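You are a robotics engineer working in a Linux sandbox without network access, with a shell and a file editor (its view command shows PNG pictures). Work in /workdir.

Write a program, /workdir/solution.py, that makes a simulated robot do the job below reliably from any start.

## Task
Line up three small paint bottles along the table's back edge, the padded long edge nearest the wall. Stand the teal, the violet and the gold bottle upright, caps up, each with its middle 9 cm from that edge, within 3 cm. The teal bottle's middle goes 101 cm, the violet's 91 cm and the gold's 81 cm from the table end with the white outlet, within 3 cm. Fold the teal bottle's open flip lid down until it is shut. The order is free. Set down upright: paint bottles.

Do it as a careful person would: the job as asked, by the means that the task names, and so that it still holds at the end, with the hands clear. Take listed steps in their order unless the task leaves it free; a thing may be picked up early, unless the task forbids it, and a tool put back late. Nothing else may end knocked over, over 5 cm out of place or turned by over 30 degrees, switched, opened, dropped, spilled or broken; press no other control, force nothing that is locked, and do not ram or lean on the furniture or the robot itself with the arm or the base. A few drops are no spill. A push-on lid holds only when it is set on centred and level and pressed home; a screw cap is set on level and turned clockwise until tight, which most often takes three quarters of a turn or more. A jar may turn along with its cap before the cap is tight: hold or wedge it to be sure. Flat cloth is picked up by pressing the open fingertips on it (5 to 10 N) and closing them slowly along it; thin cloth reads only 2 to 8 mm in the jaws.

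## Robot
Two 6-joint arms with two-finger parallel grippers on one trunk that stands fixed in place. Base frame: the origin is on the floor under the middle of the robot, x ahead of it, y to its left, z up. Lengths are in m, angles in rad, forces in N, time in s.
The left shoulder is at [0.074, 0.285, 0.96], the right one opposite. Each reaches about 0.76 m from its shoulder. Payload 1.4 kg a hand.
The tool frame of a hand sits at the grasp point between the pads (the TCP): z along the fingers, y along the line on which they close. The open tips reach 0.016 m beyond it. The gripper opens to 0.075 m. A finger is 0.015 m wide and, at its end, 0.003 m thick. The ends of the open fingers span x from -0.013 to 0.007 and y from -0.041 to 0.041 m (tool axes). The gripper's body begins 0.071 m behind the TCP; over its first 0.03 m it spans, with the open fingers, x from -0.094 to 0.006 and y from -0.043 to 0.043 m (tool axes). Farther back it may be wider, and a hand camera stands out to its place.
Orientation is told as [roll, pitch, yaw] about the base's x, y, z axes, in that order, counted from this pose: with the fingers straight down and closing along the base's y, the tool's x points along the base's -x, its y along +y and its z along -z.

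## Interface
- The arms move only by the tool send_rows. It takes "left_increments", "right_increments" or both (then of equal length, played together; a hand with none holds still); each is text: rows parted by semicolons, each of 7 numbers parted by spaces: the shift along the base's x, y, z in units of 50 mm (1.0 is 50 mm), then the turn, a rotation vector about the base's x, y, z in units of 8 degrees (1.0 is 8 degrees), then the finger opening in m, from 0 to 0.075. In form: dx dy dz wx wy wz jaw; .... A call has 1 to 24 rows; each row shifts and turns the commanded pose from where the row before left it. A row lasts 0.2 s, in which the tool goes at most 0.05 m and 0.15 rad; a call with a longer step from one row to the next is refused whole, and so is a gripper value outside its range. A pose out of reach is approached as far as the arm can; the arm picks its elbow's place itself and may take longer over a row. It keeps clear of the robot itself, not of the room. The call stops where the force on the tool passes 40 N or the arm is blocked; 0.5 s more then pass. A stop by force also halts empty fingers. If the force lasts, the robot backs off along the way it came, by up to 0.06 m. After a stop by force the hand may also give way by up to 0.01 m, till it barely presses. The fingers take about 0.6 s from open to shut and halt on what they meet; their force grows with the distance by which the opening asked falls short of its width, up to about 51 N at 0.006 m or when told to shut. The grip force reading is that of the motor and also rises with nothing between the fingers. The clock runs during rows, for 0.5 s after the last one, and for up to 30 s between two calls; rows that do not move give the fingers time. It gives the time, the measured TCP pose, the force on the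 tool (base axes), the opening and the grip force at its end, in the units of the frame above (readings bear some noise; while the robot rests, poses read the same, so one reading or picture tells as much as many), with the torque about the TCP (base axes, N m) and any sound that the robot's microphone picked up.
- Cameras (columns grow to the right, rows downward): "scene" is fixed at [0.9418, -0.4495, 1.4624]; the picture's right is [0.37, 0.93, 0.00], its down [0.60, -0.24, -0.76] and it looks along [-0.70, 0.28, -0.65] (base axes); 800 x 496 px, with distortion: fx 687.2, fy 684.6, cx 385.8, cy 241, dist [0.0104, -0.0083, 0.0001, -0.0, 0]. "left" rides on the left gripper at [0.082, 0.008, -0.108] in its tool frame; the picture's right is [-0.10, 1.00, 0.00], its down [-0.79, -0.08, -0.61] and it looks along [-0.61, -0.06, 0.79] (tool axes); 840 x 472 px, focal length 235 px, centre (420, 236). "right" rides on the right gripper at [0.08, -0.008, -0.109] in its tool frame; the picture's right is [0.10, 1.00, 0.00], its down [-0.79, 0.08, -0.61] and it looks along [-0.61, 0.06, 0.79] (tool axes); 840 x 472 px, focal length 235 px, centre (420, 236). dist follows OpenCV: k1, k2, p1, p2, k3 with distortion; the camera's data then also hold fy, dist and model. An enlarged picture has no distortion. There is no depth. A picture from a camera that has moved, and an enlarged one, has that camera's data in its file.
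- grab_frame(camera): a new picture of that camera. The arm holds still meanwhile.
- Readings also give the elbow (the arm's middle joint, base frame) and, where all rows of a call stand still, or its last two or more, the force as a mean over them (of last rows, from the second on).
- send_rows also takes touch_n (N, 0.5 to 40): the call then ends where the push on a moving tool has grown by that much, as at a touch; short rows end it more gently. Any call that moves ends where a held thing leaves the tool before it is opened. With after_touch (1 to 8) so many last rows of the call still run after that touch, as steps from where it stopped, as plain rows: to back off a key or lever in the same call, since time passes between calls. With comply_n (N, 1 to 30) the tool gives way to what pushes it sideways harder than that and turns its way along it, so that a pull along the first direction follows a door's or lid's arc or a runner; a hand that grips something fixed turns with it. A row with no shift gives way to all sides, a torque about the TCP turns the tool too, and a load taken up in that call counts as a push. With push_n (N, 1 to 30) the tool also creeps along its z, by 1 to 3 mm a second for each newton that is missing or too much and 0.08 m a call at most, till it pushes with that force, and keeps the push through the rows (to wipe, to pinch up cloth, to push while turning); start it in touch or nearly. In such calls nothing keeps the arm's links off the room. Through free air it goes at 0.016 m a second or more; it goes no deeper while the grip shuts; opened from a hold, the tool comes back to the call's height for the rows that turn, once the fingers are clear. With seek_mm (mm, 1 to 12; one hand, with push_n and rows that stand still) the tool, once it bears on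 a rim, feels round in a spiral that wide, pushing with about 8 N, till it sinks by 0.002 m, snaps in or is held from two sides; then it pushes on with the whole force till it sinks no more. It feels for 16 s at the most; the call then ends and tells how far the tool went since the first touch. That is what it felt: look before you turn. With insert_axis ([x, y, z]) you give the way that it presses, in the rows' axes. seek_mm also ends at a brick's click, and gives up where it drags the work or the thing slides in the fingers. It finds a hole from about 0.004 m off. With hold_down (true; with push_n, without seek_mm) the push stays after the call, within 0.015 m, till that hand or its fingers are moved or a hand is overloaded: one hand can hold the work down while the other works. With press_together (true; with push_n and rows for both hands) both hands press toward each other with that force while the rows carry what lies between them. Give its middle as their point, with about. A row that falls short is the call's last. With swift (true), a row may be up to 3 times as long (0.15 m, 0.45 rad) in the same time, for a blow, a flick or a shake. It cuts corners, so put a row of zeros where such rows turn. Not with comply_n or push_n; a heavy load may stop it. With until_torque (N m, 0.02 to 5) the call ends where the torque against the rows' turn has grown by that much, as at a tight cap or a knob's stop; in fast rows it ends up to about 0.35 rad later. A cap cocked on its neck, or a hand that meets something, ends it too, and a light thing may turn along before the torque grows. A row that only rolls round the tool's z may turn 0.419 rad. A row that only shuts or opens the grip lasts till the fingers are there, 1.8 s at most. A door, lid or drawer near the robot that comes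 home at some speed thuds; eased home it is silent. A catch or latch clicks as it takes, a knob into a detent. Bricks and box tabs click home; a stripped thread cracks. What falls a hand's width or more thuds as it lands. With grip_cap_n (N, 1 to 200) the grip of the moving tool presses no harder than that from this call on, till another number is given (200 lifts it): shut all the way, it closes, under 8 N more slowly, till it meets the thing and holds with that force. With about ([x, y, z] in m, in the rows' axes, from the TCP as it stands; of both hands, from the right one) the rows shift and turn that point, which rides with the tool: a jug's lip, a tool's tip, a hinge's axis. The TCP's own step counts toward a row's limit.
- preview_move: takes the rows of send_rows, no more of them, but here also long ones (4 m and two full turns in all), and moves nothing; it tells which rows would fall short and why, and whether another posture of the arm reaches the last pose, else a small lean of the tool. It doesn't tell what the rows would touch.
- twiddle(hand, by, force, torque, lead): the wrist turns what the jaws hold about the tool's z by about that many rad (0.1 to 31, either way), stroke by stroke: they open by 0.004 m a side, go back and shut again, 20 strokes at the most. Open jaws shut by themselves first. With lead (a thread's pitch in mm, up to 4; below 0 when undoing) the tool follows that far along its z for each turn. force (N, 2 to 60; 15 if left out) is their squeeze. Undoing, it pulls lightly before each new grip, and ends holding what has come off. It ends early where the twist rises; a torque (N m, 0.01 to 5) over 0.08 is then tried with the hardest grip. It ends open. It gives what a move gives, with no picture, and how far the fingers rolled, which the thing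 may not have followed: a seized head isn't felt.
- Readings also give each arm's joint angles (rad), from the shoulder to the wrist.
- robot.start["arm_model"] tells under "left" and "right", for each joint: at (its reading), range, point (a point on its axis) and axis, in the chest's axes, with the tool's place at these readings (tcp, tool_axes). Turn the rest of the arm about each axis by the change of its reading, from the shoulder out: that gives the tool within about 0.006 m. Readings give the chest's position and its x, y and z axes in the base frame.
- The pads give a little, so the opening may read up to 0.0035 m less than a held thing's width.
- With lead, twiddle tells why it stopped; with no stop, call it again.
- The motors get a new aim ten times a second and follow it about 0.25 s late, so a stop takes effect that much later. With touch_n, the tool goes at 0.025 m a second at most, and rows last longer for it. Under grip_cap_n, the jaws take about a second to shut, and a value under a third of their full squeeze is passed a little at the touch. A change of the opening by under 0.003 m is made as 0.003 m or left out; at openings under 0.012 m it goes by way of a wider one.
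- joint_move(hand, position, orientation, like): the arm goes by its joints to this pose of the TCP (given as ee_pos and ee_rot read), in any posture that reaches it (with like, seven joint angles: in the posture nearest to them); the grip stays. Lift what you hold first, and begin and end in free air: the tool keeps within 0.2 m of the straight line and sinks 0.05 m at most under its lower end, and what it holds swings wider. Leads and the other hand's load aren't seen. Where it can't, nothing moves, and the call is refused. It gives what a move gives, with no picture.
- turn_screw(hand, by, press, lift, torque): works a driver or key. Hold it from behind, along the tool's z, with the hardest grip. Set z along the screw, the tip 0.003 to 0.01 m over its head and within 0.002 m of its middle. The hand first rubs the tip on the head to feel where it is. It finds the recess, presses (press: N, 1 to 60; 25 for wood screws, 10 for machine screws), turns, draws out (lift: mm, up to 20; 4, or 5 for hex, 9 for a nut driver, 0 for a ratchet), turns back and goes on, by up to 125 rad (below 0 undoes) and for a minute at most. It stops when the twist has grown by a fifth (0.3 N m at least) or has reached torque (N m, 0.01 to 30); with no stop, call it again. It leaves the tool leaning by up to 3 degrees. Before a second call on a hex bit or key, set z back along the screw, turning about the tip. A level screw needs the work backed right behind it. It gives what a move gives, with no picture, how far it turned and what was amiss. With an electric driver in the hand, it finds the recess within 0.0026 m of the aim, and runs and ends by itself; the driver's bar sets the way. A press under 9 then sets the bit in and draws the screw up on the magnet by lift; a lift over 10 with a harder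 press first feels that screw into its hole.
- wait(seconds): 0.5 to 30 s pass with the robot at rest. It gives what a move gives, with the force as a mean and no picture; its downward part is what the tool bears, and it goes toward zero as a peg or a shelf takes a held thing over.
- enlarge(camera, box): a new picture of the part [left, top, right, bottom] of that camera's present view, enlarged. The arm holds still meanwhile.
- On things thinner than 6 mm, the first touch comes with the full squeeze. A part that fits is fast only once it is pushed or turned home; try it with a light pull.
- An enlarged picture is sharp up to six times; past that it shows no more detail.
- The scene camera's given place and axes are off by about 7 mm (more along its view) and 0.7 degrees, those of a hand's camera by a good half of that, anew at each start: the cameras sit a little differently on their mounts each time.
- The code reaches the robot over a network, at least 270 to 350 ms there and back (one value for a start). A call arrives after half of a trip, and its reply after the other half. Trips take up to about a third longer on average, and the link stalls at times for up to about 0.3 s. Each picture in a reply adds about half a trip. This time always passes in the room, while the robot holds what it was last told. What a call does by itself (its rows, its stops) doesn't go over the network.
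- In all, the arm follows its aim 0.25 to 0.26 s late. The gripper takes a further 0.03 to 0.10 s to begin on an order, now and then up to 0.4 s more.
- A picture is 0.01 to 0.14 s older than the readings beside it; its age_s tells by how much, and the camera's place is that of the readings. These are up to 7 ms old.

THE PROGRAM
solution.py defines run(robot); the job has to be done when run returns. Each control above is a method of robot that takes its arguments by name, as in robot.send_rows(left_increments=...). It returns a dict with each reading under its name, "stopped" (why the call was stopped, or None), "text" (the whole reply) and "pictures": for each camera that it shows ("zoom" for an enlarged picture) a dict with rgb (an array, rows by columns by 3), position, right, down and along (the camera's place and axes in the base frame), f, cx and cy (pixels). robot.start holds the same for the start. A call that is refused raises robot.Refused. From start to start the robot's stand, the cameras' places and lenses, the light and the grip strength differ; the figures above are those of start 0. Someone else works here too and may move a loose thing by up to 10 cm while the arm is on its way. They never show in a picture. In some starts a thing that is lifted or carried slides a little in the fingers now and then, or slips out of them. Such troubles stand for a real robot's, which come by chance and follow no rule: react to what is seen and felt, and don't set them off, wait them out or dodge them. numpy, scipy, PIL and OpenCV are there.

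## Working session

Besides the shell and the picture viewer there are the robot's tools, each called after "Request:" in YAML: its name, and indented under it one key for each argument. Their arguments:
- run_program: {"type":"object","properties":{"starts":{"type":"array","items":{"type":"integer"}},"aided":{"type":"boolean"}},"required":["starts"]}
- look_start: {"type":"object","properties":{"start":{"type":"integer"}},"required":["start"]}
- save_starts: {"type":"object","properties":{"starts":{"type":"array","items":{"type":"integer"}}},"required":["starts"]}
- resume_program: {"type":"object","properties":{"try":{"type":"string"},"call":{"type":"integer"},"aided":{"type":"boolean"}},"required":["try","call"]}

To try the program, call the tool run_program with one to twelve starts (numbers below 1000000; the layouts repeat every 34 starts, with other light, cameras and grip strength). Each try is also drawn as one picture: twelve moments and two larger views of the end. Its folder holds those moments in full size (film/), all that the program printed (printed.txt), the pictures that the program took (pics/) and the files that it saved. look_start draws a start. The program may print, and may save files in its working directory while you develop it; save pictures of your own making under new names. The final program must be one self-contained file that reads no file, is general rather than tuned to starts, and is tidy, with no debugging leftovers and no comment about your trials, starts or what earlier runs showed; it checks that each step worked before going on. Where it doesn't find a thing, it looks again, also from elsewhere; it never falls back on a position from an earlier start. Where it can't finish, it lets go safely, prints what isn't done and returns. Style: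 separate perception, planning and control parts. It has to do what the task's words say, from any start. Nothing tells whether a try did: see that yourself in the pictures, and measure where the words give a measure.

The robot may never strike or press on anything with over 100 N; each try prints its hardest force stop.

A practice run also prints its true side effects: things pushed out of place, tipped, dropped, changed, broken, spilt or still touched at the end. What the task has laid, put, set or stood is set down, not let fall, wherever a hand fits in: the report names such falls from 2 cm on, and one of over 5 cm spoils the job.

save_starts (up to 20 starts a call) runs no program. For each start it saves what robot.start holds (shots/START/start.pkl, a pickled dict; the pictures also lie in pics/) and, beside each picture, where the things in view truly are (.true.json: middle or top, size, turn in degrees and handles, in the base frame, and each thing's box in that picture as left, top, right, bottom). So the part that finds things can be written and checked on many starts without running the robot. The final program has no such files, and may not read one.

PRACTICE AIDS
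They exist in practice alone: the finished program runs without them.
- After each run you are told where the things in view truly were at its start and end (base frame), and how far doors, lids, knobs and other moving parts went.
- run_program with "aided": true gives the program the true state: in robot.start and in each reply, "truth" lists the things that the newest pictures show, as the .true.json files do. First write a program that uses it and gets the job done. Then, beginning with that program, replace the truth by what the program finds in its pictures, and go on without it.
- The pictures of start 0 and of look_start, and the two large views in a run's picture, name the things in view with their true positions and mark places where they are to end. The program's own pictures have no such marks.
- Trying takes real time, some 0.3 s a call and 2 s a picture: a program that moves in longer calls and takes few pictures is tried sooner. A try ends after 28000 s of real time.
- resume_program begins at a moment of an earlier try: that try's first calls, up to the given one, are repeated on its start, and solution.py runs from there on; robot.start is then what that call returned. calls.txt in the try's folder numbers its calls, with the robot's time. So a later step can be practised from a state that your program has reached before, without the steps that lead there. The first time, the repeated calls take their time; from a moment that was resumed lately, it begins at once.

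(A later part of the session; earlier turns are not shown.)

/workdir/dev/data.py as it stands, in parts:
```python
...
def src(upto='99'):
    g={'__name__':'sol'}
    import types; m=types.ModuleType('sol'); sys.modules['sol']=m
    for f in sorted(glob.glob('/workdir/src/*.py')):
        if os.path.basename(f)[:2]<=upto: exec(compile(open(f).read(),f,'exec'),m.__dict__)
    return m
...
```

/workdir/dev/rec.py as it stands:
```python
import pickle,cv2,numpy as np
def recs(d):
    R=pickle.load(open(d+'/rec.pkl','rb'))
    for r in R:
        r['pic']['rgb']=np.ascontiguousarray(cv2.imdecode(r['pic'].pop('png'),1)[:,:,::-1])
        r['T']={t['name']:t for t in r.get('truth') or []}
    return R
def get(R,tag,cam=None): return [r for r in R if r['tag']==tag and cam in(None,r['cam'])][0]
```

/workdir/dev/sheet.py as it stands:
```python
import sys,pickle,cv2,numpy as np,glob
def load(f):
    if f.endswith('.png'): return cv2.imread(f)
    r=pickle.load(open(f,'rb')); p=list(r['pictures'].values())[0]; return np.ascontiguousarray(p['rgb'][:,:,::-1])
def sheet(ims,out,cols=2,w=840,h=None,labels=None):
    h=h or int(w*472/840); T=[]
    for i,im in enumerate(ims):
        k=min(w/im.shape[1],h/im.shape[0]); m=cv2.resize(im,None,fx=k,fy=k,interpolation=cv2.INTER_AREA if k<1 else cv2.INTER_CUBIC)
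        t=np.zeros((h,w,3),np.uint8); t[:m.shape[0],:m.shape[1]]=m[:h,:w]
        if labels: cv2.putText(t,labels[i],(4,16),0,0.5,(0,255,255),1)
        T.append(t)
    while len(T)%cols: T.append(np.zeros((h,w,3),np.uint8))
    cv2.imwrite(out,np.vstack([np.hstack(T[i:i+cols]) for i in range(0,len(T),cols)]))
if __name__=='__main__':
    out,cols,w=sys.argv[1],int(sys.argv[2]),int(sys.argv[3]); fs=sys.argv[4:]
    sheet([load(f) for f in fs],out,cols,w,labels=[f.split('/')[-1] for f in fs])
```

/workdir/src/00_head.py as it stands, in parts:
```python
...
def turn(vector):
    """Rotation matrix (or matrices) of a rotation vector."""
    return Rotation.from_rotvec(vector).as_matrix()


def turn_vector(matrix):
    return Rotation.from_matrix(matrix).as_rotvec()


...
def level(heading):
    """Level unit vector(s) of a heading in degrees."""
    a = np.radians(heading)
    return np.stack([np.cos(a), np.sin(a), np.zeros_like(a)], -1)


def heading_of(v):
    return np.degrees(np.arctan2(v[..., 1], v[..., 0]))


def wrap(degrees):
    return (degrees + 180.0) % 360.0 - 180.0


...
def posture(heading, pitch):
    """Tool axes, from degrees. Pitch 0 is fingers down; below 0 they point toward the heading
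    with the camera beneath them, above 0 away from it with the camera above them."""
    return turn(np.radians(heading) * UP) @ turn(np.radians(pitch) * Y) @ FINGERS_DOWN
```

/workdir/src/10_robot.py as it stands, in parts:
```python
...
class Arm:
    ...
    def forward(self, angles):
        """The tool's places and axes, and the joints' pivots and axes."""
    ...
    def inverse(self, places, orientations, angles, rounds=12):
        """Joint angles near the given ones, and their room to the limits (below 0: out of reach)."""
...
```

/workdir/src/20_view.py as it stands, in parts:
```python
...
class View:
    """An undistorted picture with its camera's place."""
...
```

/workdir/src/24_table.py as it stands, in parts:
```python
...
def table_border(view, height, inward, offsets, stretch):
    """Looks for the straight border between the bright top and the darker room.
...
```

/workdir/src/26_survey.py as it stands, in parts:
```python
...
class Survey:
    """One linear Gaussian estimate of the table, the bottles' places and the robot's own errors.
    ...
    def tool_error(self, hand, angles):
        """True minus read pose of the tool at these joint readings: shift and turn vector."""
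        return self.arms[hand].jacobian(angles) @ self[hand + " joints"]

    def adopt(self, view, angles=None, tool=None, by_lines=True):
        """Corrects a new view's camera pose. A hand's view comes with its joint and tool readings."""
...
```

```bash
cd /workdir; python - <<'E'
import pickle,numpy as np
O=pickle.load(open('/tmp/g1.pkl','rb'))
B=sorted([o for o in O if o['b'] and (o['e']>0.09 or o['ang']>30)],key=lambda o:-o['q'])[:14]
for o in B: print(o['start'],o['tag'],o['cam'],o['n'],round(o['q'],2),round(o['e'],2),round(o['ang']),o['b'][0].round(2),round(o['dist'],2))
E
cat > src/40_control.py <<'E'


# =====================================================================================
# Control
# =====================================================================================

ROW_SHIFT, ROW_TURN, MOST_ROWS = 0.05, np.radians(8), 24
BRISK, STEADY, GENTLE = 0.03, 0.016, 0.008      # m a row
STIFFNESS = np.array([80.0, 80.0, 80.0, 10.0, 10.0, 10.0])      # N m a rad, of each joint


class Trouble(Exception):
    """A step didn't work as meant."""


class Hand:
    """Moves one hand through true poses: x, y, z, then heading and pitch in degrees."""

    def __init__(self, name, robot, survey):
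        self.name, self.robot, self.survey = name, robot, survey
        self.arm = survey.arms[name]
        self.readings = robot.start
        self.jaw = min(self.read("grip_width"), WIDEST)
        self.heading = 0.0      # tells the heading's whole turns

    def read(self, key):
        return self.readings[f"{self.name}_{key}"]

    @property
    def angles(self):
        return np.array(self.read("joint angles"))[JOINTS]

    @property
    def read_tool(self):
        axes = Rotation.from_euler("xyz", self.read("ee_rot")).as_matrix() @ FINGERS_DOWN
        return np.array(self.read("ee_pos")), axes

    @property
    def true_angles(self):
        return self.angles + self.survey[self.name + " joints"]

    @property
    def pose(self):
        place, axes = self.read_tool
        error = self.survey.tool_error(self.name, self.angles[None])[0]
        axes = turn(error[3:]) @ axes
        heading = self.heading + wrap(heading_of(axes[:, 1]) - 90 - self.heading)
        pitch = np.degrees(np.arctan2(-axes[:, 2] @ level(heading), -axes[2, 2]))
        return np.r_[place + error[:3], heading, pitch]

    def send(self, shifts, turns, **options):
        """Plays the steps as rows; says whether they all ran."""
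        rows = np.hstack([shifts / ROW_SHIFT, turns / ROW_TURN, np.full((len(shifts), 1), self.jaw)])
        for part in np.array_split(rows, -(-len(rows) // MOST_ROWS)):
            text = ";".join(" ".join(f"{number:.5f}" for number in row) for row in part)
            self.readings = self.robot.send_rows(**{self.name + "_increments": text}, **options)
            if self.readings["stopped"]:
                return False
        return True

    def steps_through(self, poses, speed):
        """Steps that take the read pose from where it is through the readings that go with the poses."""
        path = [self.pose]
        for pose in poses:
            change = pose - path[-1]
            count = max(np.linalg.norm(change[:3]) / speed, np.hypot(*change[3:]) / min(6.5, 400 * speed), 1)
            path.extend(np.linspace(path[-1], pose, int(np.ceil(count)) + 1)[1:])
        angles, places, orientations = self.true_angles[None], [], []
        for pose in path:
            axes = posture(*pose[3:])
            angles, _ = self.arm.inverse(pose[None, :3], axes[None], angles)
            error = self.survey.tool_error(self.name, angles - self.survey[self.name + " joints"])[0]
            places.append(pose[:3] - error[:3])
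            orientations.append(turn(-error[3:]) @ axes)
        place, axes = self.read_tool
        fade = np.clip(1 - np.arange(len(path)) / min(4, len(path) - 1), 0, 1)[:, None]
        places = places + fade * (place - places[0])
        orientations = turn(fade * turn_vector(axes @ orientations[0].T)) @ np.array(orientations)
        turns = turn_vector(orientations[1:] @ orientations[:-1].transpose(0, 2, 1))
        parts = np.int32(np.linalg.norm(turns, axis=1) / 0.14) + 1
        return (np.repeat(steps / parts[:, None], parts, axis=0) for steps in (np.diff(places, axis=0), turns))

    def move(self, poses, speed=BRISK, jaw=None, **options):
        """Goes through the poses; says whether it got to the last one unhindered."""
        poses = np.atleast_2d(poses)
        self.jaw = self.jaw if jaw is None else jaw
        start = self.pose
        done = self.send(*self.steps_through(poses, speed), **options)
        self.heading = poses[-1, 3] if done else (start[3] + poses[-1, 3]) / 2
        return done and np.linalg.norm(self.pose[:3] - poses[-1, :3]) < 0.025

    def settle(self, pose, within=0.002):
        """Makes up for what the soft joints have left of the way to the pose."""
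        for _ in range(2):
            if np.linalg.norm(self.pose[:3] - pose[:3]) > within:
                self.move(pose, GENTLE)

    def set_jaw(self, jaw):
        self.jaw = jaw
        self.send(np.zeros((3, 3)), np.zeros((3, 3)))

    @property
    def holds_bottle(self):
        return abs(self.read("grip_width") - (2 * RADIUS - 0.0015)) < 0.0035
E
cat > dev/hook.py <<'E'


# ---- dev only ----
import pickle as _pk, sys as _sys, traceback as _tb
class _Rec:
    def __init__(s, robot):
        s.r = robot; s.start = robot.start; s.Refused = robot.Refused; s.f = open('calls.pkl', 'wb'); s.n = 0; s.truth = {}
        s.save('start', {}, robot.start)
    def save(s, name, kw, r):
        r = dict(r); P = {}
        for c, p in (r.get('pictures') or {}).items():
            p = dict(p); p['png'] = cv2.imencode('.png', p.pop('rgb')[:, :, ::-1])[1]; P[c] = p
        r['pictures'] = P; _pk.dump((name, kw, r), s.f); s.f.flush()
        s.truth.update({t['name']: t for t in r.get('truth') or []})
    def __getattr__(s, name):
        def call(**kw):
            s.n += 1
            try: r = getattr(s.r, name)(**kw)
            except s.Refused as e:
                print('#%d REFUSED' % s.n, name, e); _pk.dump((name, kw, str(e)), s.f); raise
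            s.save(name, kw, r)
            if r.get('stopped') or r.get('heard'): print('#%d' % s.n, name, 'stopped:', r.get('stopped'), 'heard:', r.get('heard'))
            return r
        return call
_run = run
def run(robot):
    global REC
    so = _sys.stdout; _sys.stdout = open('log.txt', 'w', buffering=1)
    np.set_printoptions(precision=3, suppress=True, linewidth=200)
    try:
        REC = _Rec(robot); _run(REC)
    except Exception:
        print(_tb.format_exc()); so.write('EXC ' + _tb.format_exc()[-300:])
    finally: _sys.stdout = so
E
cat >> dev/data.py <<'E'
def calls(d):
    f=open('/workdir/runs/%s/calls.pkl'%d if not d.startswith(('/','runs')) else d+'/calls.pkl','rb'); out=[]
    while True:
        try: n,kw,r=pickle.load(f)
        except EOFError: return out
        if isinstance(r,dict):
            for p in r['pictures'].values(): p['rgb']=np.ascontiguousarray(cv2.imdecode(p.pop('png'),1)[:,:,::-1])
        out.append((n,kw,r))
class End(BaseException): pass
class Replay:
    class Refused(Exception): pass
    def __init__(s,d): s.C=calls(d); s.start=s.C[0][2]; s.n=0; s.truth={t['name']:t for t in s.start.get('truth') or []}
    def __getattr__(s,name):
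        def call(**kw):
            s.n+=1
            if s.n>=len(s.C): raise End('end of record')
            n,k,r=s.C[s.n]
            if n!=name or set(k)-{'touch_n'}!=set(kw)-{'touch_n'} or k.get('camera')!=kw.get('camera'): raise End('diverged at %d: %s %s vs %s %s'%(s.n,n,list(k),name,list(kw)))
            if isinstance(r,str): raise s.Refused(r)
            s.truth.update({t['name']:t for t in r.get('truth') or []})
            return r
        return call
E
cat > dev/e7.py <<'E'
def run(robot):
    st=robot.start; arms={h:Arm(st['arm_model'][h],np.array(st['chest position'])) for h in HANDS}
    sv=Survey(arms); H={h:Hand(h,robot,sv) for h in HANDS}
    def look(h): return sv.adopt(View(robot.grab_frame(camera=h)['pictures'][h],h),H[h].angles,H[h].read_tool)
    E=[]
    for h in HANDS:
        v=sv.adopt(View(st['pictures'][h],h),H[h].angles,H[h].read_tool)
        E.append(table_border(v,0.76,X,np.arange(0.1,0.5,0.001),v.origin[1]+np.arange(-0.3,0.3,0.004))[0])
    e=np.mean(E); print(e)
    def go(h,*P):
        ok=H[h].move(np.array(P,float)); print(h,P[-1],ok,H[h].pose,H[h].angles); look(h)
    go('right',(0.26,-0.12,1.0,0,-12)); go('right',(0.28,-0.3,1.1,0,-28))
    go('left',(0.26,0.1,1.1,0,-28)); go('left',(0.24,0.28,1.05,0,-22))
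    robot.grab_frame(camera='scene')
    go('left',(e-0.11,0.47,1.06,0,-25)); go('left',(e-0.12,0.62,1.04,0,-22)); go('left',(e-0.12,0.75,1.0,0,-18)); go('left',(e-0.12,0.74,1.0,25,-25))
    H['left'].move(np.array([(e-0.12,0.62,1.04,0,-22),(e-0.11,0.47,1.06,0,-25),(0.24,0.28,1.05,0,-22)]))
    go('right',(0.24,-0.33,1.07,0,-25),(e-0.11,-0.47,1.06,0,-25)); go('right',(e-0.12,-0.62,1.04,0,-22)); go('right',(e-0.12,-0.75,1.0,0,-18))
E
cat > /tmp/k3.py <<'E'
import sys; sys.path.insert(0,'/workdir/dev')
from data import *
S=src(); st=pickle.load(open('shots/1/start.pkl','rb')); A=S.Arm(st['arm_model']['left'],np.array(st['chest position']))
for e in(.26,.31):
  q=A.home[None]
  for P in [(0.26,0.12,1.0,0,-12),(0.26,0.1,1.1,0,-28),(0.24,0.28,1.05,0,-22),(e-0.08,0.38,1.06,0,-25),(e-0.11,0.47,1.06,0,-25),(e-0.12,0.62,1.04,0,-22),(e-0.12,0.75,1.0,0,-18),(e-0.12,0.74,1.0,25,-25)]:
    q,r=A.inverse(np.array([P[:3]]),S.posture(*P[3:])[None],q,30); print(P,q,r,A.forward(q)[2][0,2])
E
python /tmp/k3.py
```

```text
6 at_gold left gold 0.34 0.07 178 [0.57 0.09 0.79] 0.15
7 at_violet right gold 0.33 0.28 90 [0.67 0.15 0.78] 0.17
4 at_teal right gold 0.33 0.29 90 [0.68 0.15 0.78] 0.27
7 at_teal right gold 0.33 0.3 90 [0.7  0.15 0.78] 0.27
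2 at_teal right gold 0.29 0.28 90 [0.62 0.18 0.78] 0.27
6 at_violet right gold 0.29 0.23 90 [0.58 0.04 0.79] 0.16
0 at_violet right gold 0.29 0.22 90 [0.57 0.04 0.79] 0.17
2 at_violet right gold 0.28 0.23 90 [0.59 0.13 0.8 ] 0.18
4 at_violet right gold 0.28 0.29 90 [0.68 0.14 0.78] 0.17
4 at_gold left gold 0.27 0.12 178 [0.68 0.13 0.78] 0.15
5 at_teal right gold 0.26 0.2 90 [0.54 0.06 0.79] 0.27
5 at_violet right gold 0.26 0.22 90 [0.57 0.09 0.78] 0.18
7 at_gold left gold 0.26 0.08 166 [0.63 0.13 0.78] 0.14
0 at_teal right gold 0.25 0.23 90 [ 0.57 -0.    0.79] 0.27
(0.26, 0.12, 1.0, 0, -12) [[ 0.712 -0.029  1.757  1.254  1.707  0.701]] [0.282] [0.069 0.292 1.224]
(0.26, 0.1, 1.1, 0, -28) [[ 0.894 -0.045  1.387  1.478  1.945  0.832]] [0.058] [0.065 0.294 1.224]
(0.24, 0.28, 1.05, 0, -22) [[ 0.126 -0.478  1.903  1.335  1.618  0.116]] [0.201] [-0.041  0.313  1.194]
(0.18, 0.38, 1.06, 0, -25) [[-0.729 -0.588  1.905  1.489  1.285 -0.681]] [0.046] [-0.034  0.216  1.18 ]
(0.15000000000000002, 0.47, 1.06, 0, -25) [[-1.234 -0.331  1.765  1.536  1.161 -1.202]] [-1.] [0.038 0.238 1.21 ]
(0.14, 0.62, 1.04, 0, -22) [[-1.39   0.216  1.328  1.525  1.193 -1.377]] [0.011] [0.074 0.375 1.218]
(0.14, 0.75, 1.0, 0, -18) [[-1.416  1.006  0.173  1.536  1.261 -1.407]] [-1.] [0.097 0.54  1.101]
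(0.14, 0.74, 1.0, 25, -25) [[-1.452  2.059  0.035  1.536  1.194 -1.008]] [-1.] [0.09  0.551 0.836]
(0.26, 0.12, 1.0, 0, -12) [[ 0.712 -0.029  1.757  1.254  1.707  0.701]] [0.282] [0.069 0.292 1.224]
(0.26, 0.1, 1.1, 0, -28) [[ 0.894 -0.045  1.387  1.478  1.945  0.832]] [0.058] [0.065 0.294 1.224]
(0.24, 0.28, 1.05, 0, -22) [[ 0.126 -0.478  1.903  1.335  1.618  0.116]] [0.201] [-0.041  0.313  1.194]
(0.22999999999999998, 0.38, 1.06, 0, -25) [[-0.521 -0.463  1.859  1.361  1.359 -0.479]] [0.175] [-0.025  0.251  1.196]
(0.2, 0.47, 1.06, 0, -25) [[-0.999 -0.279  1.737  1.436  1.208 -0.953]] [0.1] [0.031 0.256 1.214]
(0.19, 0.62, 1.04, 0, -22) [[-1.244  0.251  1.286  1.476  1.208 -1.221]] [0.06] [0.087 0.381 1.216]
(0.19, 0.75, 1.0, 0, -18) [[-1.31   0.896  0.4    1.536  1.267 -1.296]] [-1.] [0.118 0.518 1.125]
(0.19, 0.74, 1.0, 25, -25) [[-1.336  0.629  0.913  1.317  1.234 -0.851]] [0.219] [0.101 0.471 1.173]
```

```bash
cd /workdir; ls; ls src dev runs
```

```text
dev
my
pics
runs
shots
solution.py
src
start0
dev:
data.py
e1.py
e2.py
e3.py
e4.py
e5.py
e6.py
e7.py
hook.py
kin.py
lib0.py
manh.py
rec.py
sheet.py

runs:
002_start1
004_start1
005_start1
006_start1
007_start1
008_start0
008_start2
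008_start4
008_start5
008_start6
008_start7
009_start1
010_start1
011_start1

src:
00_head.py
10_robot.py
20_view.py
22_bottle.py
24_table.py
26_survey.py
40_control.py
```

```bash
cd /workdir; cat src/00_head.py src/10_robot.py src/20_view.py
```

```text
"""Stands the teal, violet and gold paint bottles along the table's back edge and shuts the teal lid.

Parts: geometry and robot model, perception, planning, control, and the job itself.
Lengths are in m, forces in N, angles in rad unless a name or a comment says degrees.
"""
import itertools
from dataclasses import dataclass, replace
from functools import cached_property

import cv2
import numpy as np
from scipy import ndimage
from scipy.spatial.transform import Rotation

# The job: how far each bottle stands from the back edge and from the end with the outlet.
FROM_EDGE = 0.09
FROM_END = {"gold": 0.81, "violet": 0.91, "teal": 1.01}
OPEN_LID = "teal"

# The bottle, by height over its foot.
RADIUS = 0.0165
MIDDLE = 0.048
CAP_RADIUS = 0.013
HINGE_HEIGHT = 0.099
LENGTH = 0.1035

HANDS = ("left", "right")
X, Y, UP = np.eye(3)


# =====================================================================================
# Geometry
# =====================================================================================

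def turn(vector):
    """Rotation matrix (or matrices) of a rotation vector."""
    return Rotation.from_rotvec(vector).as_matrix()


def turn_vector(matrix):
    return Rotation.from_matrix(matrix).as_rotvec()


def unit(v):
    return v / np.maximum(np.linalg.norm(v, axis=-1, keepdims=True), 1e-9)


def level(heading):
    """Level unit vector(s) of a heading in degrees."""
    a = np.radians(heading)
    return np.stack([np.cos(a), np.sin(a), np.zeros_like(a)], -1)


def heading_of(v):
    return np.degrees(np.arctan2(v[..., 1], v[..., 0]))


def wrap(degrees):
    return (degrees + 180.0) % 360.0 - 180.0


def nearest_rotation(matrix):
    u, _, vt = np.linalg.svd(matrix)
    return u @ vt


FINGERS_DOWN = np.diag([-1.0, 1.0, -1.0])


def posture(heading, pitch):
    """Tool axes, from degrees. Pitch 0 is fingers down; below 0 they point toward the heading
    with the camera beneath them, above 0 away from it with the camera above them."""
    return turn(np.radians(heading) * UP) @ turn(np.radians(pitch) * Y) @ FINGERS_DOWN


# =====================================================================================
# Robot model
# =====================================================================================

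JOINTS = [0, 1, 3, 4, 5, 6]     # the third of the seven readings is no joint
WIDEST = 0.075
FINGERTIP = np.array([0.007, 0.0, 0.016])   # the end of the fingers' straight edge, on the camera's side


def hand_balls(jaw):
    """The hand as balls: rows of x, y, z in the tool's frame and radius."""
    finger = [(-0.003, 0.002, 0.009, 0.007), (-0.005, 0.003, -0.006, 0.009), (-0.008, 0.005, -0.024, 0.012),
              (-0.010, 0.009, -0.048, 0.015), (-0.034, 0.009, -0.053, 0.014), (-0.056, 0.009, -0.058, 0.013),
              (-0.076, 0.009, -0.063, 0.012)]
    balls = [(x, side * (jaw / 2 + y), z, r) for x, y, z, r in finger for side in (-1, 1)]
    balls += [(x, y, -0.088, 0.022) for x in (-0.016, -0.044, -0.072) for y in (-0.023, 0.023)]
    balls += [(-0.044, 0, -0.115, 0.034), (-0.044, 0, -0.15, 0.036), (-0.06, 0, -0.185, 0.048),
              (-0.045, 0, -0.24, 0.045)]
    balls += [(x, 0, -0.108, 0.013) for x in (0.01, 0.035, 0.06)] + [(0.086, 0, -0.113, 0.02)]
    return np.array(balls)


class Arm:
    """Kinematics of one arm as its motors read it; every method takes many postures at once."""

    def __init__(self, model, chest):
        self.home = np.array(model["at"])[JOINTS]
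        self.limits = np.array(model["range"])[JOINTS]
        self.pivots = np.array(model["point"])[JOINTS] + chest
        self.axes = unit(np.array(model["axis"])[JOINTS])
        self.tool = np.array(model["tcp"]) + chest
        self.tool_axes = nearest_rotation(np.array(model["tool_axes"]).T)

    def forward(self, angles):
        """The tool's places and axes, and the joints' pivots and axes."""
        rotation, shift = np.eye(3)[None], np.zeros((len(angles), 3))
        pivots, axes = [], []
        for pivot, axis, change in zip(self.pivots, self.axes, (angles - self.home).T):
            pivots.append(rotation @ pivot + shift)
            rotation = rotation @ turn(change[:, None] * axis)
            axes.append(rotation @ axis)
            shift = pivots[-1] - rotation @ pivot
        return rotation @ self.tool + shift, rotation @ self.tool_axes, np.stack(pivots, 1), np.stack(axes, 1)

    def jacobian(self, angles, point=None):
        """How a point that rides on the tool shifts (rows 0 to 2) and turns (3 to 5) with each joint."""
        place, _, pivots, axes = self.forward(angles)
        lever = (place if point is None else point)[:, None] - pivots
        return np.concatenate([np.cross(axes, lever), axes], 2).transpose(0, 2, 1)

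    def inverse(self, places, orientations, angles, rounds=12):
        """Joint angles near the given ones, and their room to the limits (below 0: out of reach)."""
        scale = np.array([1, 1, 1, 0.2, 0.2, 0.2])
        for _ in range(rounds):
            place, axes, _, _ = self.forward(angles)
            miss = np.hstack([places - place, turn_vector(orientations @ axes.transpose(0, 2, 1))]) * scale
            if np.abs(miss).max() < 1e-4:
                break
            slope = self.jacobian(angles) * scale[:, None]
            normal = slope.transpose(0, 2, 1) @ slope + 2e-5 * np.eye(6)
            step = np.linalg.solve(normal, slope.transpose(0, 2, 1) @ miss[..., None])[..., 0]
            angles = np.clip(angles + step / np.maximum(1, np.abs(step).max(1, keepdims=True) / 0.5), *self.limits.T)
        room = np.minimum(angles - self.limits[:, 0], self.limits[:, 1] - angles).min(1)
        return angles, np.where(np.abs(miss).max(1) < 1e-3, room, -1.0)


# =====================================================================================
# Perception: pictures
# =====================================================================================

# Where a hand camera sees its own gripper, in units of the focal length from the centre.
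OWN_GRIPPER = np.array([[-.32, -.22], [.36, -.22], [.98, .36], [.72, 1.02], [-.72, 1.02], [-.83, .36]])


def ramp(x, low, high):
    """0 at low, 1 at high, straight in between."""
    return np.clip((x - low) / (high - low), 0.0, 1.0)


class View:
    """An undistorted picture with its camera's place."""

    def __init__(self, picture, hand=None):
        self.hand = hand
        self.origin = np.array(picture["position"], float)
        self.axes = nearest_rotation(np.array([picture[k] for k in ("right", "down", "along")]).T)
        self.focal = np.array([picture["f"], picture.get("fy", picture["f"])], float)
        self.centre = np.array([picture["cx"], picture["cy"]]) - 0.5
        self.rgb = np.ascontiguousarray(picture["rgb"], np.uint8)
        if np.any(picture.get("dist", 0)):
            matrix = np.diag([*self.focal, 1.0])
            matrix[:2, 2] = self.centre
            self.rgb = cv2.undistort(self.rgb, matrix, np.array(picture["dist"], float))
        self.size = np.array(self.rgb.shape[1::-1])

    @cached_property
    def colours(self):
        """The picture with the bright, nearly grey things below the camera made white (1, 1, 1)."""
        rgb = cv2.GaussianBlur(self.rgb.astype(np.float32), (0, 0), 0.7) + 3.0
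        rows, columns = np.mgrid[2:self.size[1]:4, 2:self.size[0]:4]
        below = self.rays(np.stack([columns, rows], -1))[..., 2] < -0.15
        pixels = rgb[rows, columns]
        pale = np.ptp(pixels, axis=-1) < 0.3 * pixels.max(-1)
        pixels = pixels[pale & below] if (pale & below).sum() > 200 else pixels.reshape(-1, 3)
        brightness = pixels.sum(1)
        return rgb / np.median(pixels[brightness >= np.percentile(brightness, 70)], axis=0)

    @cached_property
    def slopes(self):
        """For each pixel, the squares and the product of its colour slopes along columns and rows."""
        rgb = np.sqrt(self.colours)
        dx, dy = (cv2.Sobel(rgb, cv2.CV_32F, *order, scale=1 / 8) for order in ((1, 0), (0, 1)))
        return np.dstack([(dx * dx).sum(2), (dx * dy).sum(2), (dy * dy).sum(2)])

    def edge_fit(self, points, tangents):
        """From 0 to 1 for each row of points with their tangents: how sharp an edge runs along them."""
        step = self.project(points + tangents) - self.project(points)
        length = np.linalg.norm(step, axis=-1) + 1e-9
        nx, ny = step[..., 1] / length, -step[..., 0] / length
        xx, xy, yy = np.moveaxis(self.sample(self.slopes, points), -1, 0)
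        slope = np.sqrt(np.maximum(xx * nx * nx + 2 * xy * nx * ny + yy * ny * ny, 0))
        return np.average(slope / (slope + 0.04), weights=np.minimum(length, 20), axis=-1)

    def project(self, points):
        """Pixels of points; those behind the camera land far outside."""
        local = (points - self.origin) @ self.axes
        depth = local[..., 2:]
        return np.where(depth > 0.005, local[..., :2] / np.maximum(depth, 0.005) * self.focal + self.centre, -1e4)

    def rays(self, pixels):
        flat = (pixels - self.centre) / self.focal
        return unit(np.concatenate([flat, np.ones_like(flat[..., :1])], -1)) @ self.axes.T

    def on_level(self, pixels, height):
        """Where the pixels' rays meet a level plane; nan for those that don't."""
        rays = self.rays(pixels)
        with np.errstate(divide="ignore", invalid="ignore"):
            reach = (height - self.origin[2]) / rays[..., 2:]
        return self.origin + np.where(reach > 0, reach, np.nan) * rays

    def sample(self, image, points, outside=0.0):
        """The image's values at the points' pixels."""
        pixels = self.project(points).astype(np.float32).reshape(-1, 2)
        count, width = len(pixels), 1024
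        grid = np.pad(pixels, ((0, -count % width), (0, 0))).reshape(-1, width, 2)
        values = cv2.remap(image, grid, None, cv2.INTER_LINEAR, borderValue=(outside,) * 4)
        return values.reshape(-1, *image.shape[2:])[:count].reshape(points.shape[:-1] + image.shape[2:])

    def open_sight(self):
        """1 where the picture shows the room, 0 where it may show the camera's own gripper."""
        mask = np.ones(self.rgb.shape[:2], np.float32)
        if self.hand:
            cv2.fillPoly(mask, [np.int32(OWN_GRIPPER * self.focal + self.centre)], 0)
        return mask

    def segments(self, shortest=18):
        """Straight edges as pairs of pixels."""
        grey = np.uint8(255 * (cv2.cvtColor(self.rgb, cv2.COLOR_RGB2GRAY) / 255) ** 0.6)
        found = cv2.createLineSegmentDetector(cv2.LSD_REFINE_STD, 0.8, 0.6, 1.5).detect(grey)[0]
        ends = np.zeros((0, 2, 2)) if found is None else found.reshape(-1, 2, 2).astype(float)
        column, row = np.int32(np.clip(ends.mean(1), 0, self.size - 1)).T
        long_enough = np.linalg.norm(ends[:, 0] - ends[:, 1], axis=1) > shortest
        return ends[long_enough & (self.open_sight()[row, column] > 0)]

    def misalignment(self, spread):
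        """The turn that makes the room's straight edges run along the base's axes, with its
        information matrix. spread is how large a turn is to be expected."""
        ends = self.segments()
        if len(ends) < 3:
            return np.zeros(3), np.eye(3) / spread ** 2
        length = np.linalg.norm(ends[:, 0] - ends[:, 1], axis=1)
        normals = unit(np.cross(self.rays(ends[:, 0]), self.rays(ends[:, 1])))
        noise = np.radians(0.15) + 0.5 / length
        trials = np.array(list(itertools.product(np.linspace(-2, 2, 17) * spread, repeat=3)))
        off = np.abs(normals + np.cross(trials[:, None], normals)).min(2)
        votes = np.exp(-0.5 * off ** 2 / (noise ** 2 + (0.1 * spread) ** 2)) @ length
        correction = trials[np.argmax(votes * np.exp(-0.5 * (trials ** 2).sum(1) / (4 * spread) ** 2))]
        for tolerance in [2] * 4 + [1] * 8:
            turned = normals @ turn(correction).T
            direction = np.eye(3)[np.abs(turned).argmin(1)]
            off = (turned * direction).sum(1)
            weight = noise ** -2 / (1 + (off / (tolerance * noise)) ** 2) ** 2
            slope = np.cross(turned, direction)
            information = (slope.T * weight) @ slope + np.eye(3) / spread ** 2
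            step = np.linalg.solve(information, (slope.T * weight) @ off + correction / spread ** 2)
            correction = turn_vector(turn(-step) @ turn(correction))
        return correction, information
```

```bash
cd /workdir; cat src/22_bottle.py src/24_table.py
```

```text
# =====================================================================================
# Perception: bottles
# =====================================================================================

PAINT, LABEL, CAP = range(3)
PAINT_HUE = {"teal": 188.0, "violet": 266.0, "gold": 39.0}
LABEL_SPAN = (0.008, 0.0495)
SHOULDER = 0.077
CAP_BASE = 0.0835


@dataclass(frozen=True)
class Bottle:
    colour: str
    middle: np.ndarray
    axis: np.ndarray            # from the foot to the cap
    lid_open: bool = False
    likeness: float = 0.0       # how well a picture bore it out

    @property
    def standing(self):
        return self.axis[2] > 0.9

    @property
    def top(self):
        return HINGE_HEIGHT if self.lid_open else LENGTH


def rest_height(axis):
    """How high the middle of a bottle with this axis lies over its lowest point."""
    rise = np.abs(axis[..., 2])
    return MIDDLE * rise + RADIUS * np.sqrt(np.maximum(1 - rise ** 2, 0))


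def evidence(view, colour):
    """For each pixel, from -1 to 1: how much it looks like that paint, like label and like cap."""
    rgb = view.colours
    hue, saturation, value = cv2.split(cv2.cvtColor(rgb, cv2.COLOR_RGB2HSV))
    red, green, blue = cv2.split(cv2.GaussianBlur(rgb, (0, 0), 0.9))
    warmth, greenness = (red - blue) / green, 1 - (red + blue) / (2 * green)
    paint = ramp(np.abs(wrap(hue - PAINT_HUE[colour])), 20, 10) * ramp(saturation, 0.25, 0.45)
    label = ramp(np.abs(wrap(hue - 41)), 24, 14) * ramp(saturation, 0.08, 0.15) * ramp(saturation, 0.48, 0.34)
    cap = ramp(greenness, 0.01, 0.04) * ramp(np.abs(warmth + 0.04), 0.16, 0.1) * ramp(value, 0.9, 0.72)
    glint = ramp(value, 1.15, 1.3)
    parts = np.maximum(paint, 0.5 * glint), label * ramp(value, 0.2, 0.4), cap * ramp(value, 0.12, 0.22)
    return [np.float32(2 * part - 1) for part in parts]


class Surface:
    """Points on the bottle's skin, to be laid over a picture at many trial poses at once."""

    def __init__(self, spacing, around, top=LENGTH):
        outline = [(0, 0, PAINT), (0, 0.015, PAINT), (0.0015, RADIUS, PAINT), (LABEL_SPAN[0], RADIUS, LABEL),
                   (LABEL_SPAN[1], RADIUS, PAINT), (SHOULDER, RADIUS, PAINT), (SHOULDER + 0.004, 0.0145, PAINT),
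                   (CAP_BASE, 0.009, None), (CAP_BASE, CAP_RADIUS, CAP), (top, CAP_RADIUS, CAP), (top, 0, None)]
        rings = []
        for (h0, r0, part), (h1, r1, _) in zip(outline, outline[1:]):
            span = np.hypot(h1 - h0, r1 - r0)
            count = int(np.ceil(span / spacing))
            for t in (np.arange(count) + 0.5) / count if part is not None else ():
                rings.append((h0 + t * (h1 - h0), r0 + t * (r1 - r0), (r0 - r1) / span, (h1 - h0) / span,
                              span / count, part))
        height, radius, along, outward, width, part = np.repeat(np.array(rings), around, axis=0).T
        angle = 2 * np.pi * ((np.arange(len(part)) % around) + 0.618 * (np.arange(len(part)) // around)) / around
        self.points = np.float32([radius * np.cos(angle), radius * np.sin(angle), height - MIDDLE]).T
        self.normals = np.float32([outward * np.cos(angle), outward * np.sin(angle), along]).T
        self.areas = np.float32(width * 2 * np.pi * radius / around)
        self.parts = [part == k for k in (PAINT, LABEL, CAP)]
        self.screens = [(top - 1e-4 - MIDDLE, CAP_RADIUS, part == PAINT), (0.092 - MIDDLE, CAP_RADIUS, part == PAINT),
                        (SHOULDER - MIDDLE, RADIUS, part == CAP)]

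    def overlay(self, view, middles, axes):
        """The points at each pose, and how many pixels each of them covers."""
        to_camera = view.origin - middles
        up = (to_camera * axes).sum(-1)
        across = to_camera - up[:, None] * axes
        frames = np.stack([unit(across), np.cross(axes, unit(across)), axes], 1)
        sight = np.float32([np.linalg.norm(across, axis=1), 0 * up, up]).T[:, None] - self.points
        cover = np.maximum(np.einsum("knj,nj->kn", sight, self.normals), 0)
        cover *= self.areas * view.focal[0] ** 2 / np.einsum("knj,knj->kn", sight, sight) ** 1.5
        for height, radius, hidden in self.screens:
            points, rays = self.points[hidden], sight[:, hidden]
            reach = (height - points[:, 2]) / (rays[..., 2] + 1e-9)
            miss = np.hypot(points[:, 0] + reach * rays[..., 0], points[:, 1] + reach * rays[..., 1])
            cover[:, hidden] *= np.where((reach > 0) & (reach < 1), ramp(miss, radius - 5e-4, radius + 5e-4), 1)
        return middles[:, None] + self.points @ frames, cover

    def match(self, view, maps, middles, axes):
        """For each pose and part: the evidence that it covers, and the pixels that it covers."""
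        points, cover = self.overlay(view, middles, axes)
        sums = [(view.sample(image, points[:, part]) * cover[:, part]).sum(1) for image, part in zip(maps, self.parts)]
        return np.stack(sums, 1), np.stack([cover[:, part].sum(1) for part in self.parts], 1)


def outline(view, middles, axes, top):
    """Points and tangents on the bottle's visible edges, for many poses."""
    to_camera = view.origin - middles
    up = (to_camera * axes).sum(-1, keepdims=True)
    across = to_camera - up * axes
    distance = np.linalg.norm(across, axis=1, keepdims=True)
    frames = np.stack([unit(across), np.cross(axes, unit(across)), axes], 1)
    points, tangents = [], []

    def add(radius, angle, height, d_angle, d_height):
        angle, height, d_angle, d_height = np.broadcast_arrays(angle, height, d_angle, d_height)
        cos, sin = radius * np.cos(angle), radius * np.sin(angle)
        points.append(np.stack([cos, sin, height - MIDDLE], -1))
        tangents.append(np.stack([-sin * d_angle, cos * d_angle, d_height], -1))

    t = (np.arange(24) + 0.5) / 24
    for radius, low, high, rings in ((RADIUS, 0.002, SHOULDER, (0.001, *LABEL_SPAN)),
                                     (CAP_RADIUS, CAP_BASE, top, (CAP_BASE,))):
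        rim = np.arccos(np.minimum(radius / distance, 0.99))
        for side in (-rim, rim):
            add(radius, side, low + t * (high - low), 0.0, (high - low) / len(t))
        for height in rings:
            add(radius, rim * (2 * t - 1), height, 2 * rim / len(t), 0.0)
    from_above = up > top - MIDDLE
    add(CAP_RADIUS, rim * (2 * t - 1), top, 2 * rim / len(t), 0.0)
    add(CAP_RADIUS, np.pi + (np.pi - rim) * (2 * t - 1), top, from_above * 2 * (np.pi - rim) / len(t), 0.0)
    return middles[:, None] + np.concatenate(points, 1) @ frames, np.concatenate(tangents, 1) @ frames


def climb(score, start, spread, rounds=12, count=60):
    """Maximises a score that takes many parameter rows at once, by the cross-entropy method."""
    random = np.random.default_rng(0)
    mean, shape = np.array(start, float), np.diag(np.square(spread))
    for _ in range(rounds):
        steps = random.standard_normal((count // 2, len(mean))) @ np.linalg.cholesky(shape).T
        steps = np.vstack([steps, -steps])
        best = steps[np.argsort(-score(mean + steps))[:count // 6]]
        mean = mean + best.mean(0)
        shape = 0.3 * shape + 0.7 * best.T @ best / len(best)
    return mean


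def likeness(sums, pixels):
    """From 0 to 1: high only where paint, label and cap all show where they should."""
    shares = (sums + pixels + 1e-3) / (2 * pixels + 2e-3)
    weights = np.sqrt(pixels + 1e-9)
    return np.exp(np.average(np.log(np.maximum(shares, 0.02)), weights=weights, axis=-1))


def fit_bottle(view, maps, bottle, shifts, turns):
    """Fits the bottle to the picture, first by its colours and then by its edges.

    shifts and turns are the ways in which it may differ from the given one, each as large as is likely.
    """
    surface = Surface(0.002, 26, bottle.top)
    shifts, turns = np.reshape(shifts, (-1, 3)), np.reshape(turns, (-1, 3))
    size = surface.match(view, maps, bottle.middle[None], bottle.axis[None])[1].sum()

    def poses(rows):
        return bottle.middle + rows[:, :len(shifts)] @ shifts, turn(rows[:, len(shifts):] @ turns) @ bottle.axis

    def by_colours(rows):
        return surface.match(view, maps, *poses(rows))[0].sum(1) / size - 0.01 * (rows ** 2).sum(1)

    def by_edges(rows):
        return view.edge_fit(*outline(view, *poses(rows), bottle.top)) + 0.3 * by_colours(rows)

    ways = len(shifts) + len(turns)
    rough = climb(by_colours, np.zeros(ways), np.ones(ways), rounds=8)
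    middles, axes = poses(climb(by_edges, rough, np.full(ways, 0.35), rounds=10)[None])
    merit = likeness(*surface.match(view, maps, middles, axes)) * view.edge_fit(*outline(view, middles, axes, bottle.top))
    return replace(bottle, middle=middles[0], axis=axes[0], likeness=merit[0])


def find_bottle(view, colour, lid_open, table, area, table_doubt=0.005):
    """The best likeness of this bottle, lying or standing, in the area (lowest and highest x, y); or None."""
    maps = evidence(view, colour)
    spots = np.stack(np.meshgrid(*(np.arange(low, high, 0.008) for low, high in zip(*area)), table), -1).reshape(-1, 3)
    middles, axes = [], []
    for height, ways in ((RADIUS, level(np.arange(0, 360, 20))), (0.07, UP[None])):
        painted = spots[view.sample(maps[PAINT], spots + height * UP, -1.0) > 0.3] + height * UP
        painted = painted[::1 + len(painted) // 400]
        middles.append((painted[:, None] - (0.07 - MIDDLE) * ways).reshape(-1, 3))
        axes.append(np.tile(ways, (len(painted), 1)))
    middles, axes = np.vstack(middles), np.vstack(axes)
    if not len(middles):
        return None
    rough = Surface(0.006, 8)
    merit = np.concatenate([likeness(*rough.match(view, maps, middles[i:i + 1000], axes[i:i + 1000]))
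                            for i in range(0, len(middles), 1000)])
    found = []
    while len(found) < 3 and merit.max() > max([0.2] + [1.2 * bottle.likeness for bottle in found]):
        best = np.argmax(merit)
        guess = Bottle(colour, middles[best], axes[best], lid_open)
        sight = guess.middle - view.origin
        shifts = [0.007 * X, 0.007 * Y, table_doubt * sight / max(-sight[2], 0.3 * np.linalg.norm(sight))]
        found.append(fit_bottle(view, maps, guess, shifts, [] if guess.standing else 0.2 * UP))
        merit[(np.linalg.norm(middles - guess.middle, axis=1) < 0.03) & (axes @ guess.axis > 0.7)] = 0
    return max(found, key=lambda bottle: bottle.likeness, default=None)


# =====================================================================================
# Perception: fingertips, table and clutter
# =====================================================================================

def fingertip_pixel(view, tip, base):
    """The pixel at which the dark finger ends that is expected from base to tip; None if unclear."""
    zoom, reach = 3, 45
    corner = np.int32(view.project(tip)) - reach
    patch = view.colours[corner[1]:corner[1] + 2 * reach, corner[0]:corner[0] + 2 * reach].max(2)
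    dark = cv2.resize(patch, None, fx=zoom, fy=zoom, interpolation=cv2.INTER_CUBIC) < 0.5
    blobs, _ = ndimage.label(dark)
    column, row = np.int32((view.project(base) - corner) * zoom)
    rows, columns = np.nonzero((blobs == blobs[row, column]) & dark)
    if len(rows) < 1000 or np.ptp(columns[rows < rows.min() + 4 * zoom]) > 9 * zoom:
        return None
    end = rows < rows.min() + 1.5 * zoom
    pixel = corner + (np.array([columns[end].mean(), rows[end].mean()]) + 0.5) / zoom - 0.5
    return pixel if np.linalg.norm(pixel - view.project(tip)) < 25 else None


def table_border(view, height, inward, offsets, stretch):
    """Looks for the straight border between the bright top and the darker room.

    inward is the level direction across the border onto the top. The border is sought at the given
    offsets along it, and followed over the stretch (places along the other level axis).
    Returns its offset and the length over which it shows, or None.
    """
    along = np.abs(np.cross(UP, inward))
    grid = offsets[:, None, None] * inward + stretch[None, :, None] * along + height * UP
    light = np.log(view.sample(view.colours[..., 1].copy(), grid, 1.0))
    seen = view.sample(view.open_sight(), grid) > 0.99
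    spacing = offsets[1] - offsets[0]
    near, far = int(round(0.003 / spacing)), int(round(0.015 / spacing))

    def beside(steps):
        return np.roll(light, -steps, axis=0)

    inside = np.minimum(beside(near), beside(far))
    outside = np.maximum(beside(-near), beside(-far))
    shows = ramp(inside - outside, 0.12, 0.3) * ramp(inside, np.log(0.55), np.log(0.7))
    shows *= np.roll(seen, far, axis=0) & np.roll(seen, -far, axis=0)
    shows[:far] = shows[-far:] = 0
    length = shows.sum(1) * abs(stretch[1] - stretch[0])
    if length.max() < 0.05:
        return None
    peaks = np.flatnonzero((length == ndimage.maximum_filter1d(length, 2 * far)) & (length > 0.6 * length.max()))
    band = slice(peaks[0] - near, peaks[0] + near + 1)
    steepness = np.maximum((np.exp(beside(1)) - np.exp(beside(-1)))[band] @ shows[peaks[0]], 0) ** 3
    return np.average(offsets[band], weights=steepness + 1e-12), length[peaks[0]]


def shows_outlet(view, corner, side):
    """Whether a plug, a small black lump with white all round it, sits near this corner of the table."""
    steps = np.arange(0.0, 0.2, 0.002)
    grid = corner + steps[:, None, None] * X - side * steps[None, :, None] * Y + 0.05 * UP
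    light = view.sample(view.colours.max(2), grid, 0.5)
    black = ndimage.binary_opening(light < 0.35, np.ones((5, 5)))
    blobs, count = ndimage.label(black)
    for blob in (blobs == k for k in range(1, count + 1)):
        ring = ndimage.binary_dilation(blob, iterations=8) & ~ndimage.binary_dilation(blob, iterations=3)
        if 60 < blob.sum() < 900 and np.mean(light[ring] > 0.6) > 0.65:
            return True
    return False
```

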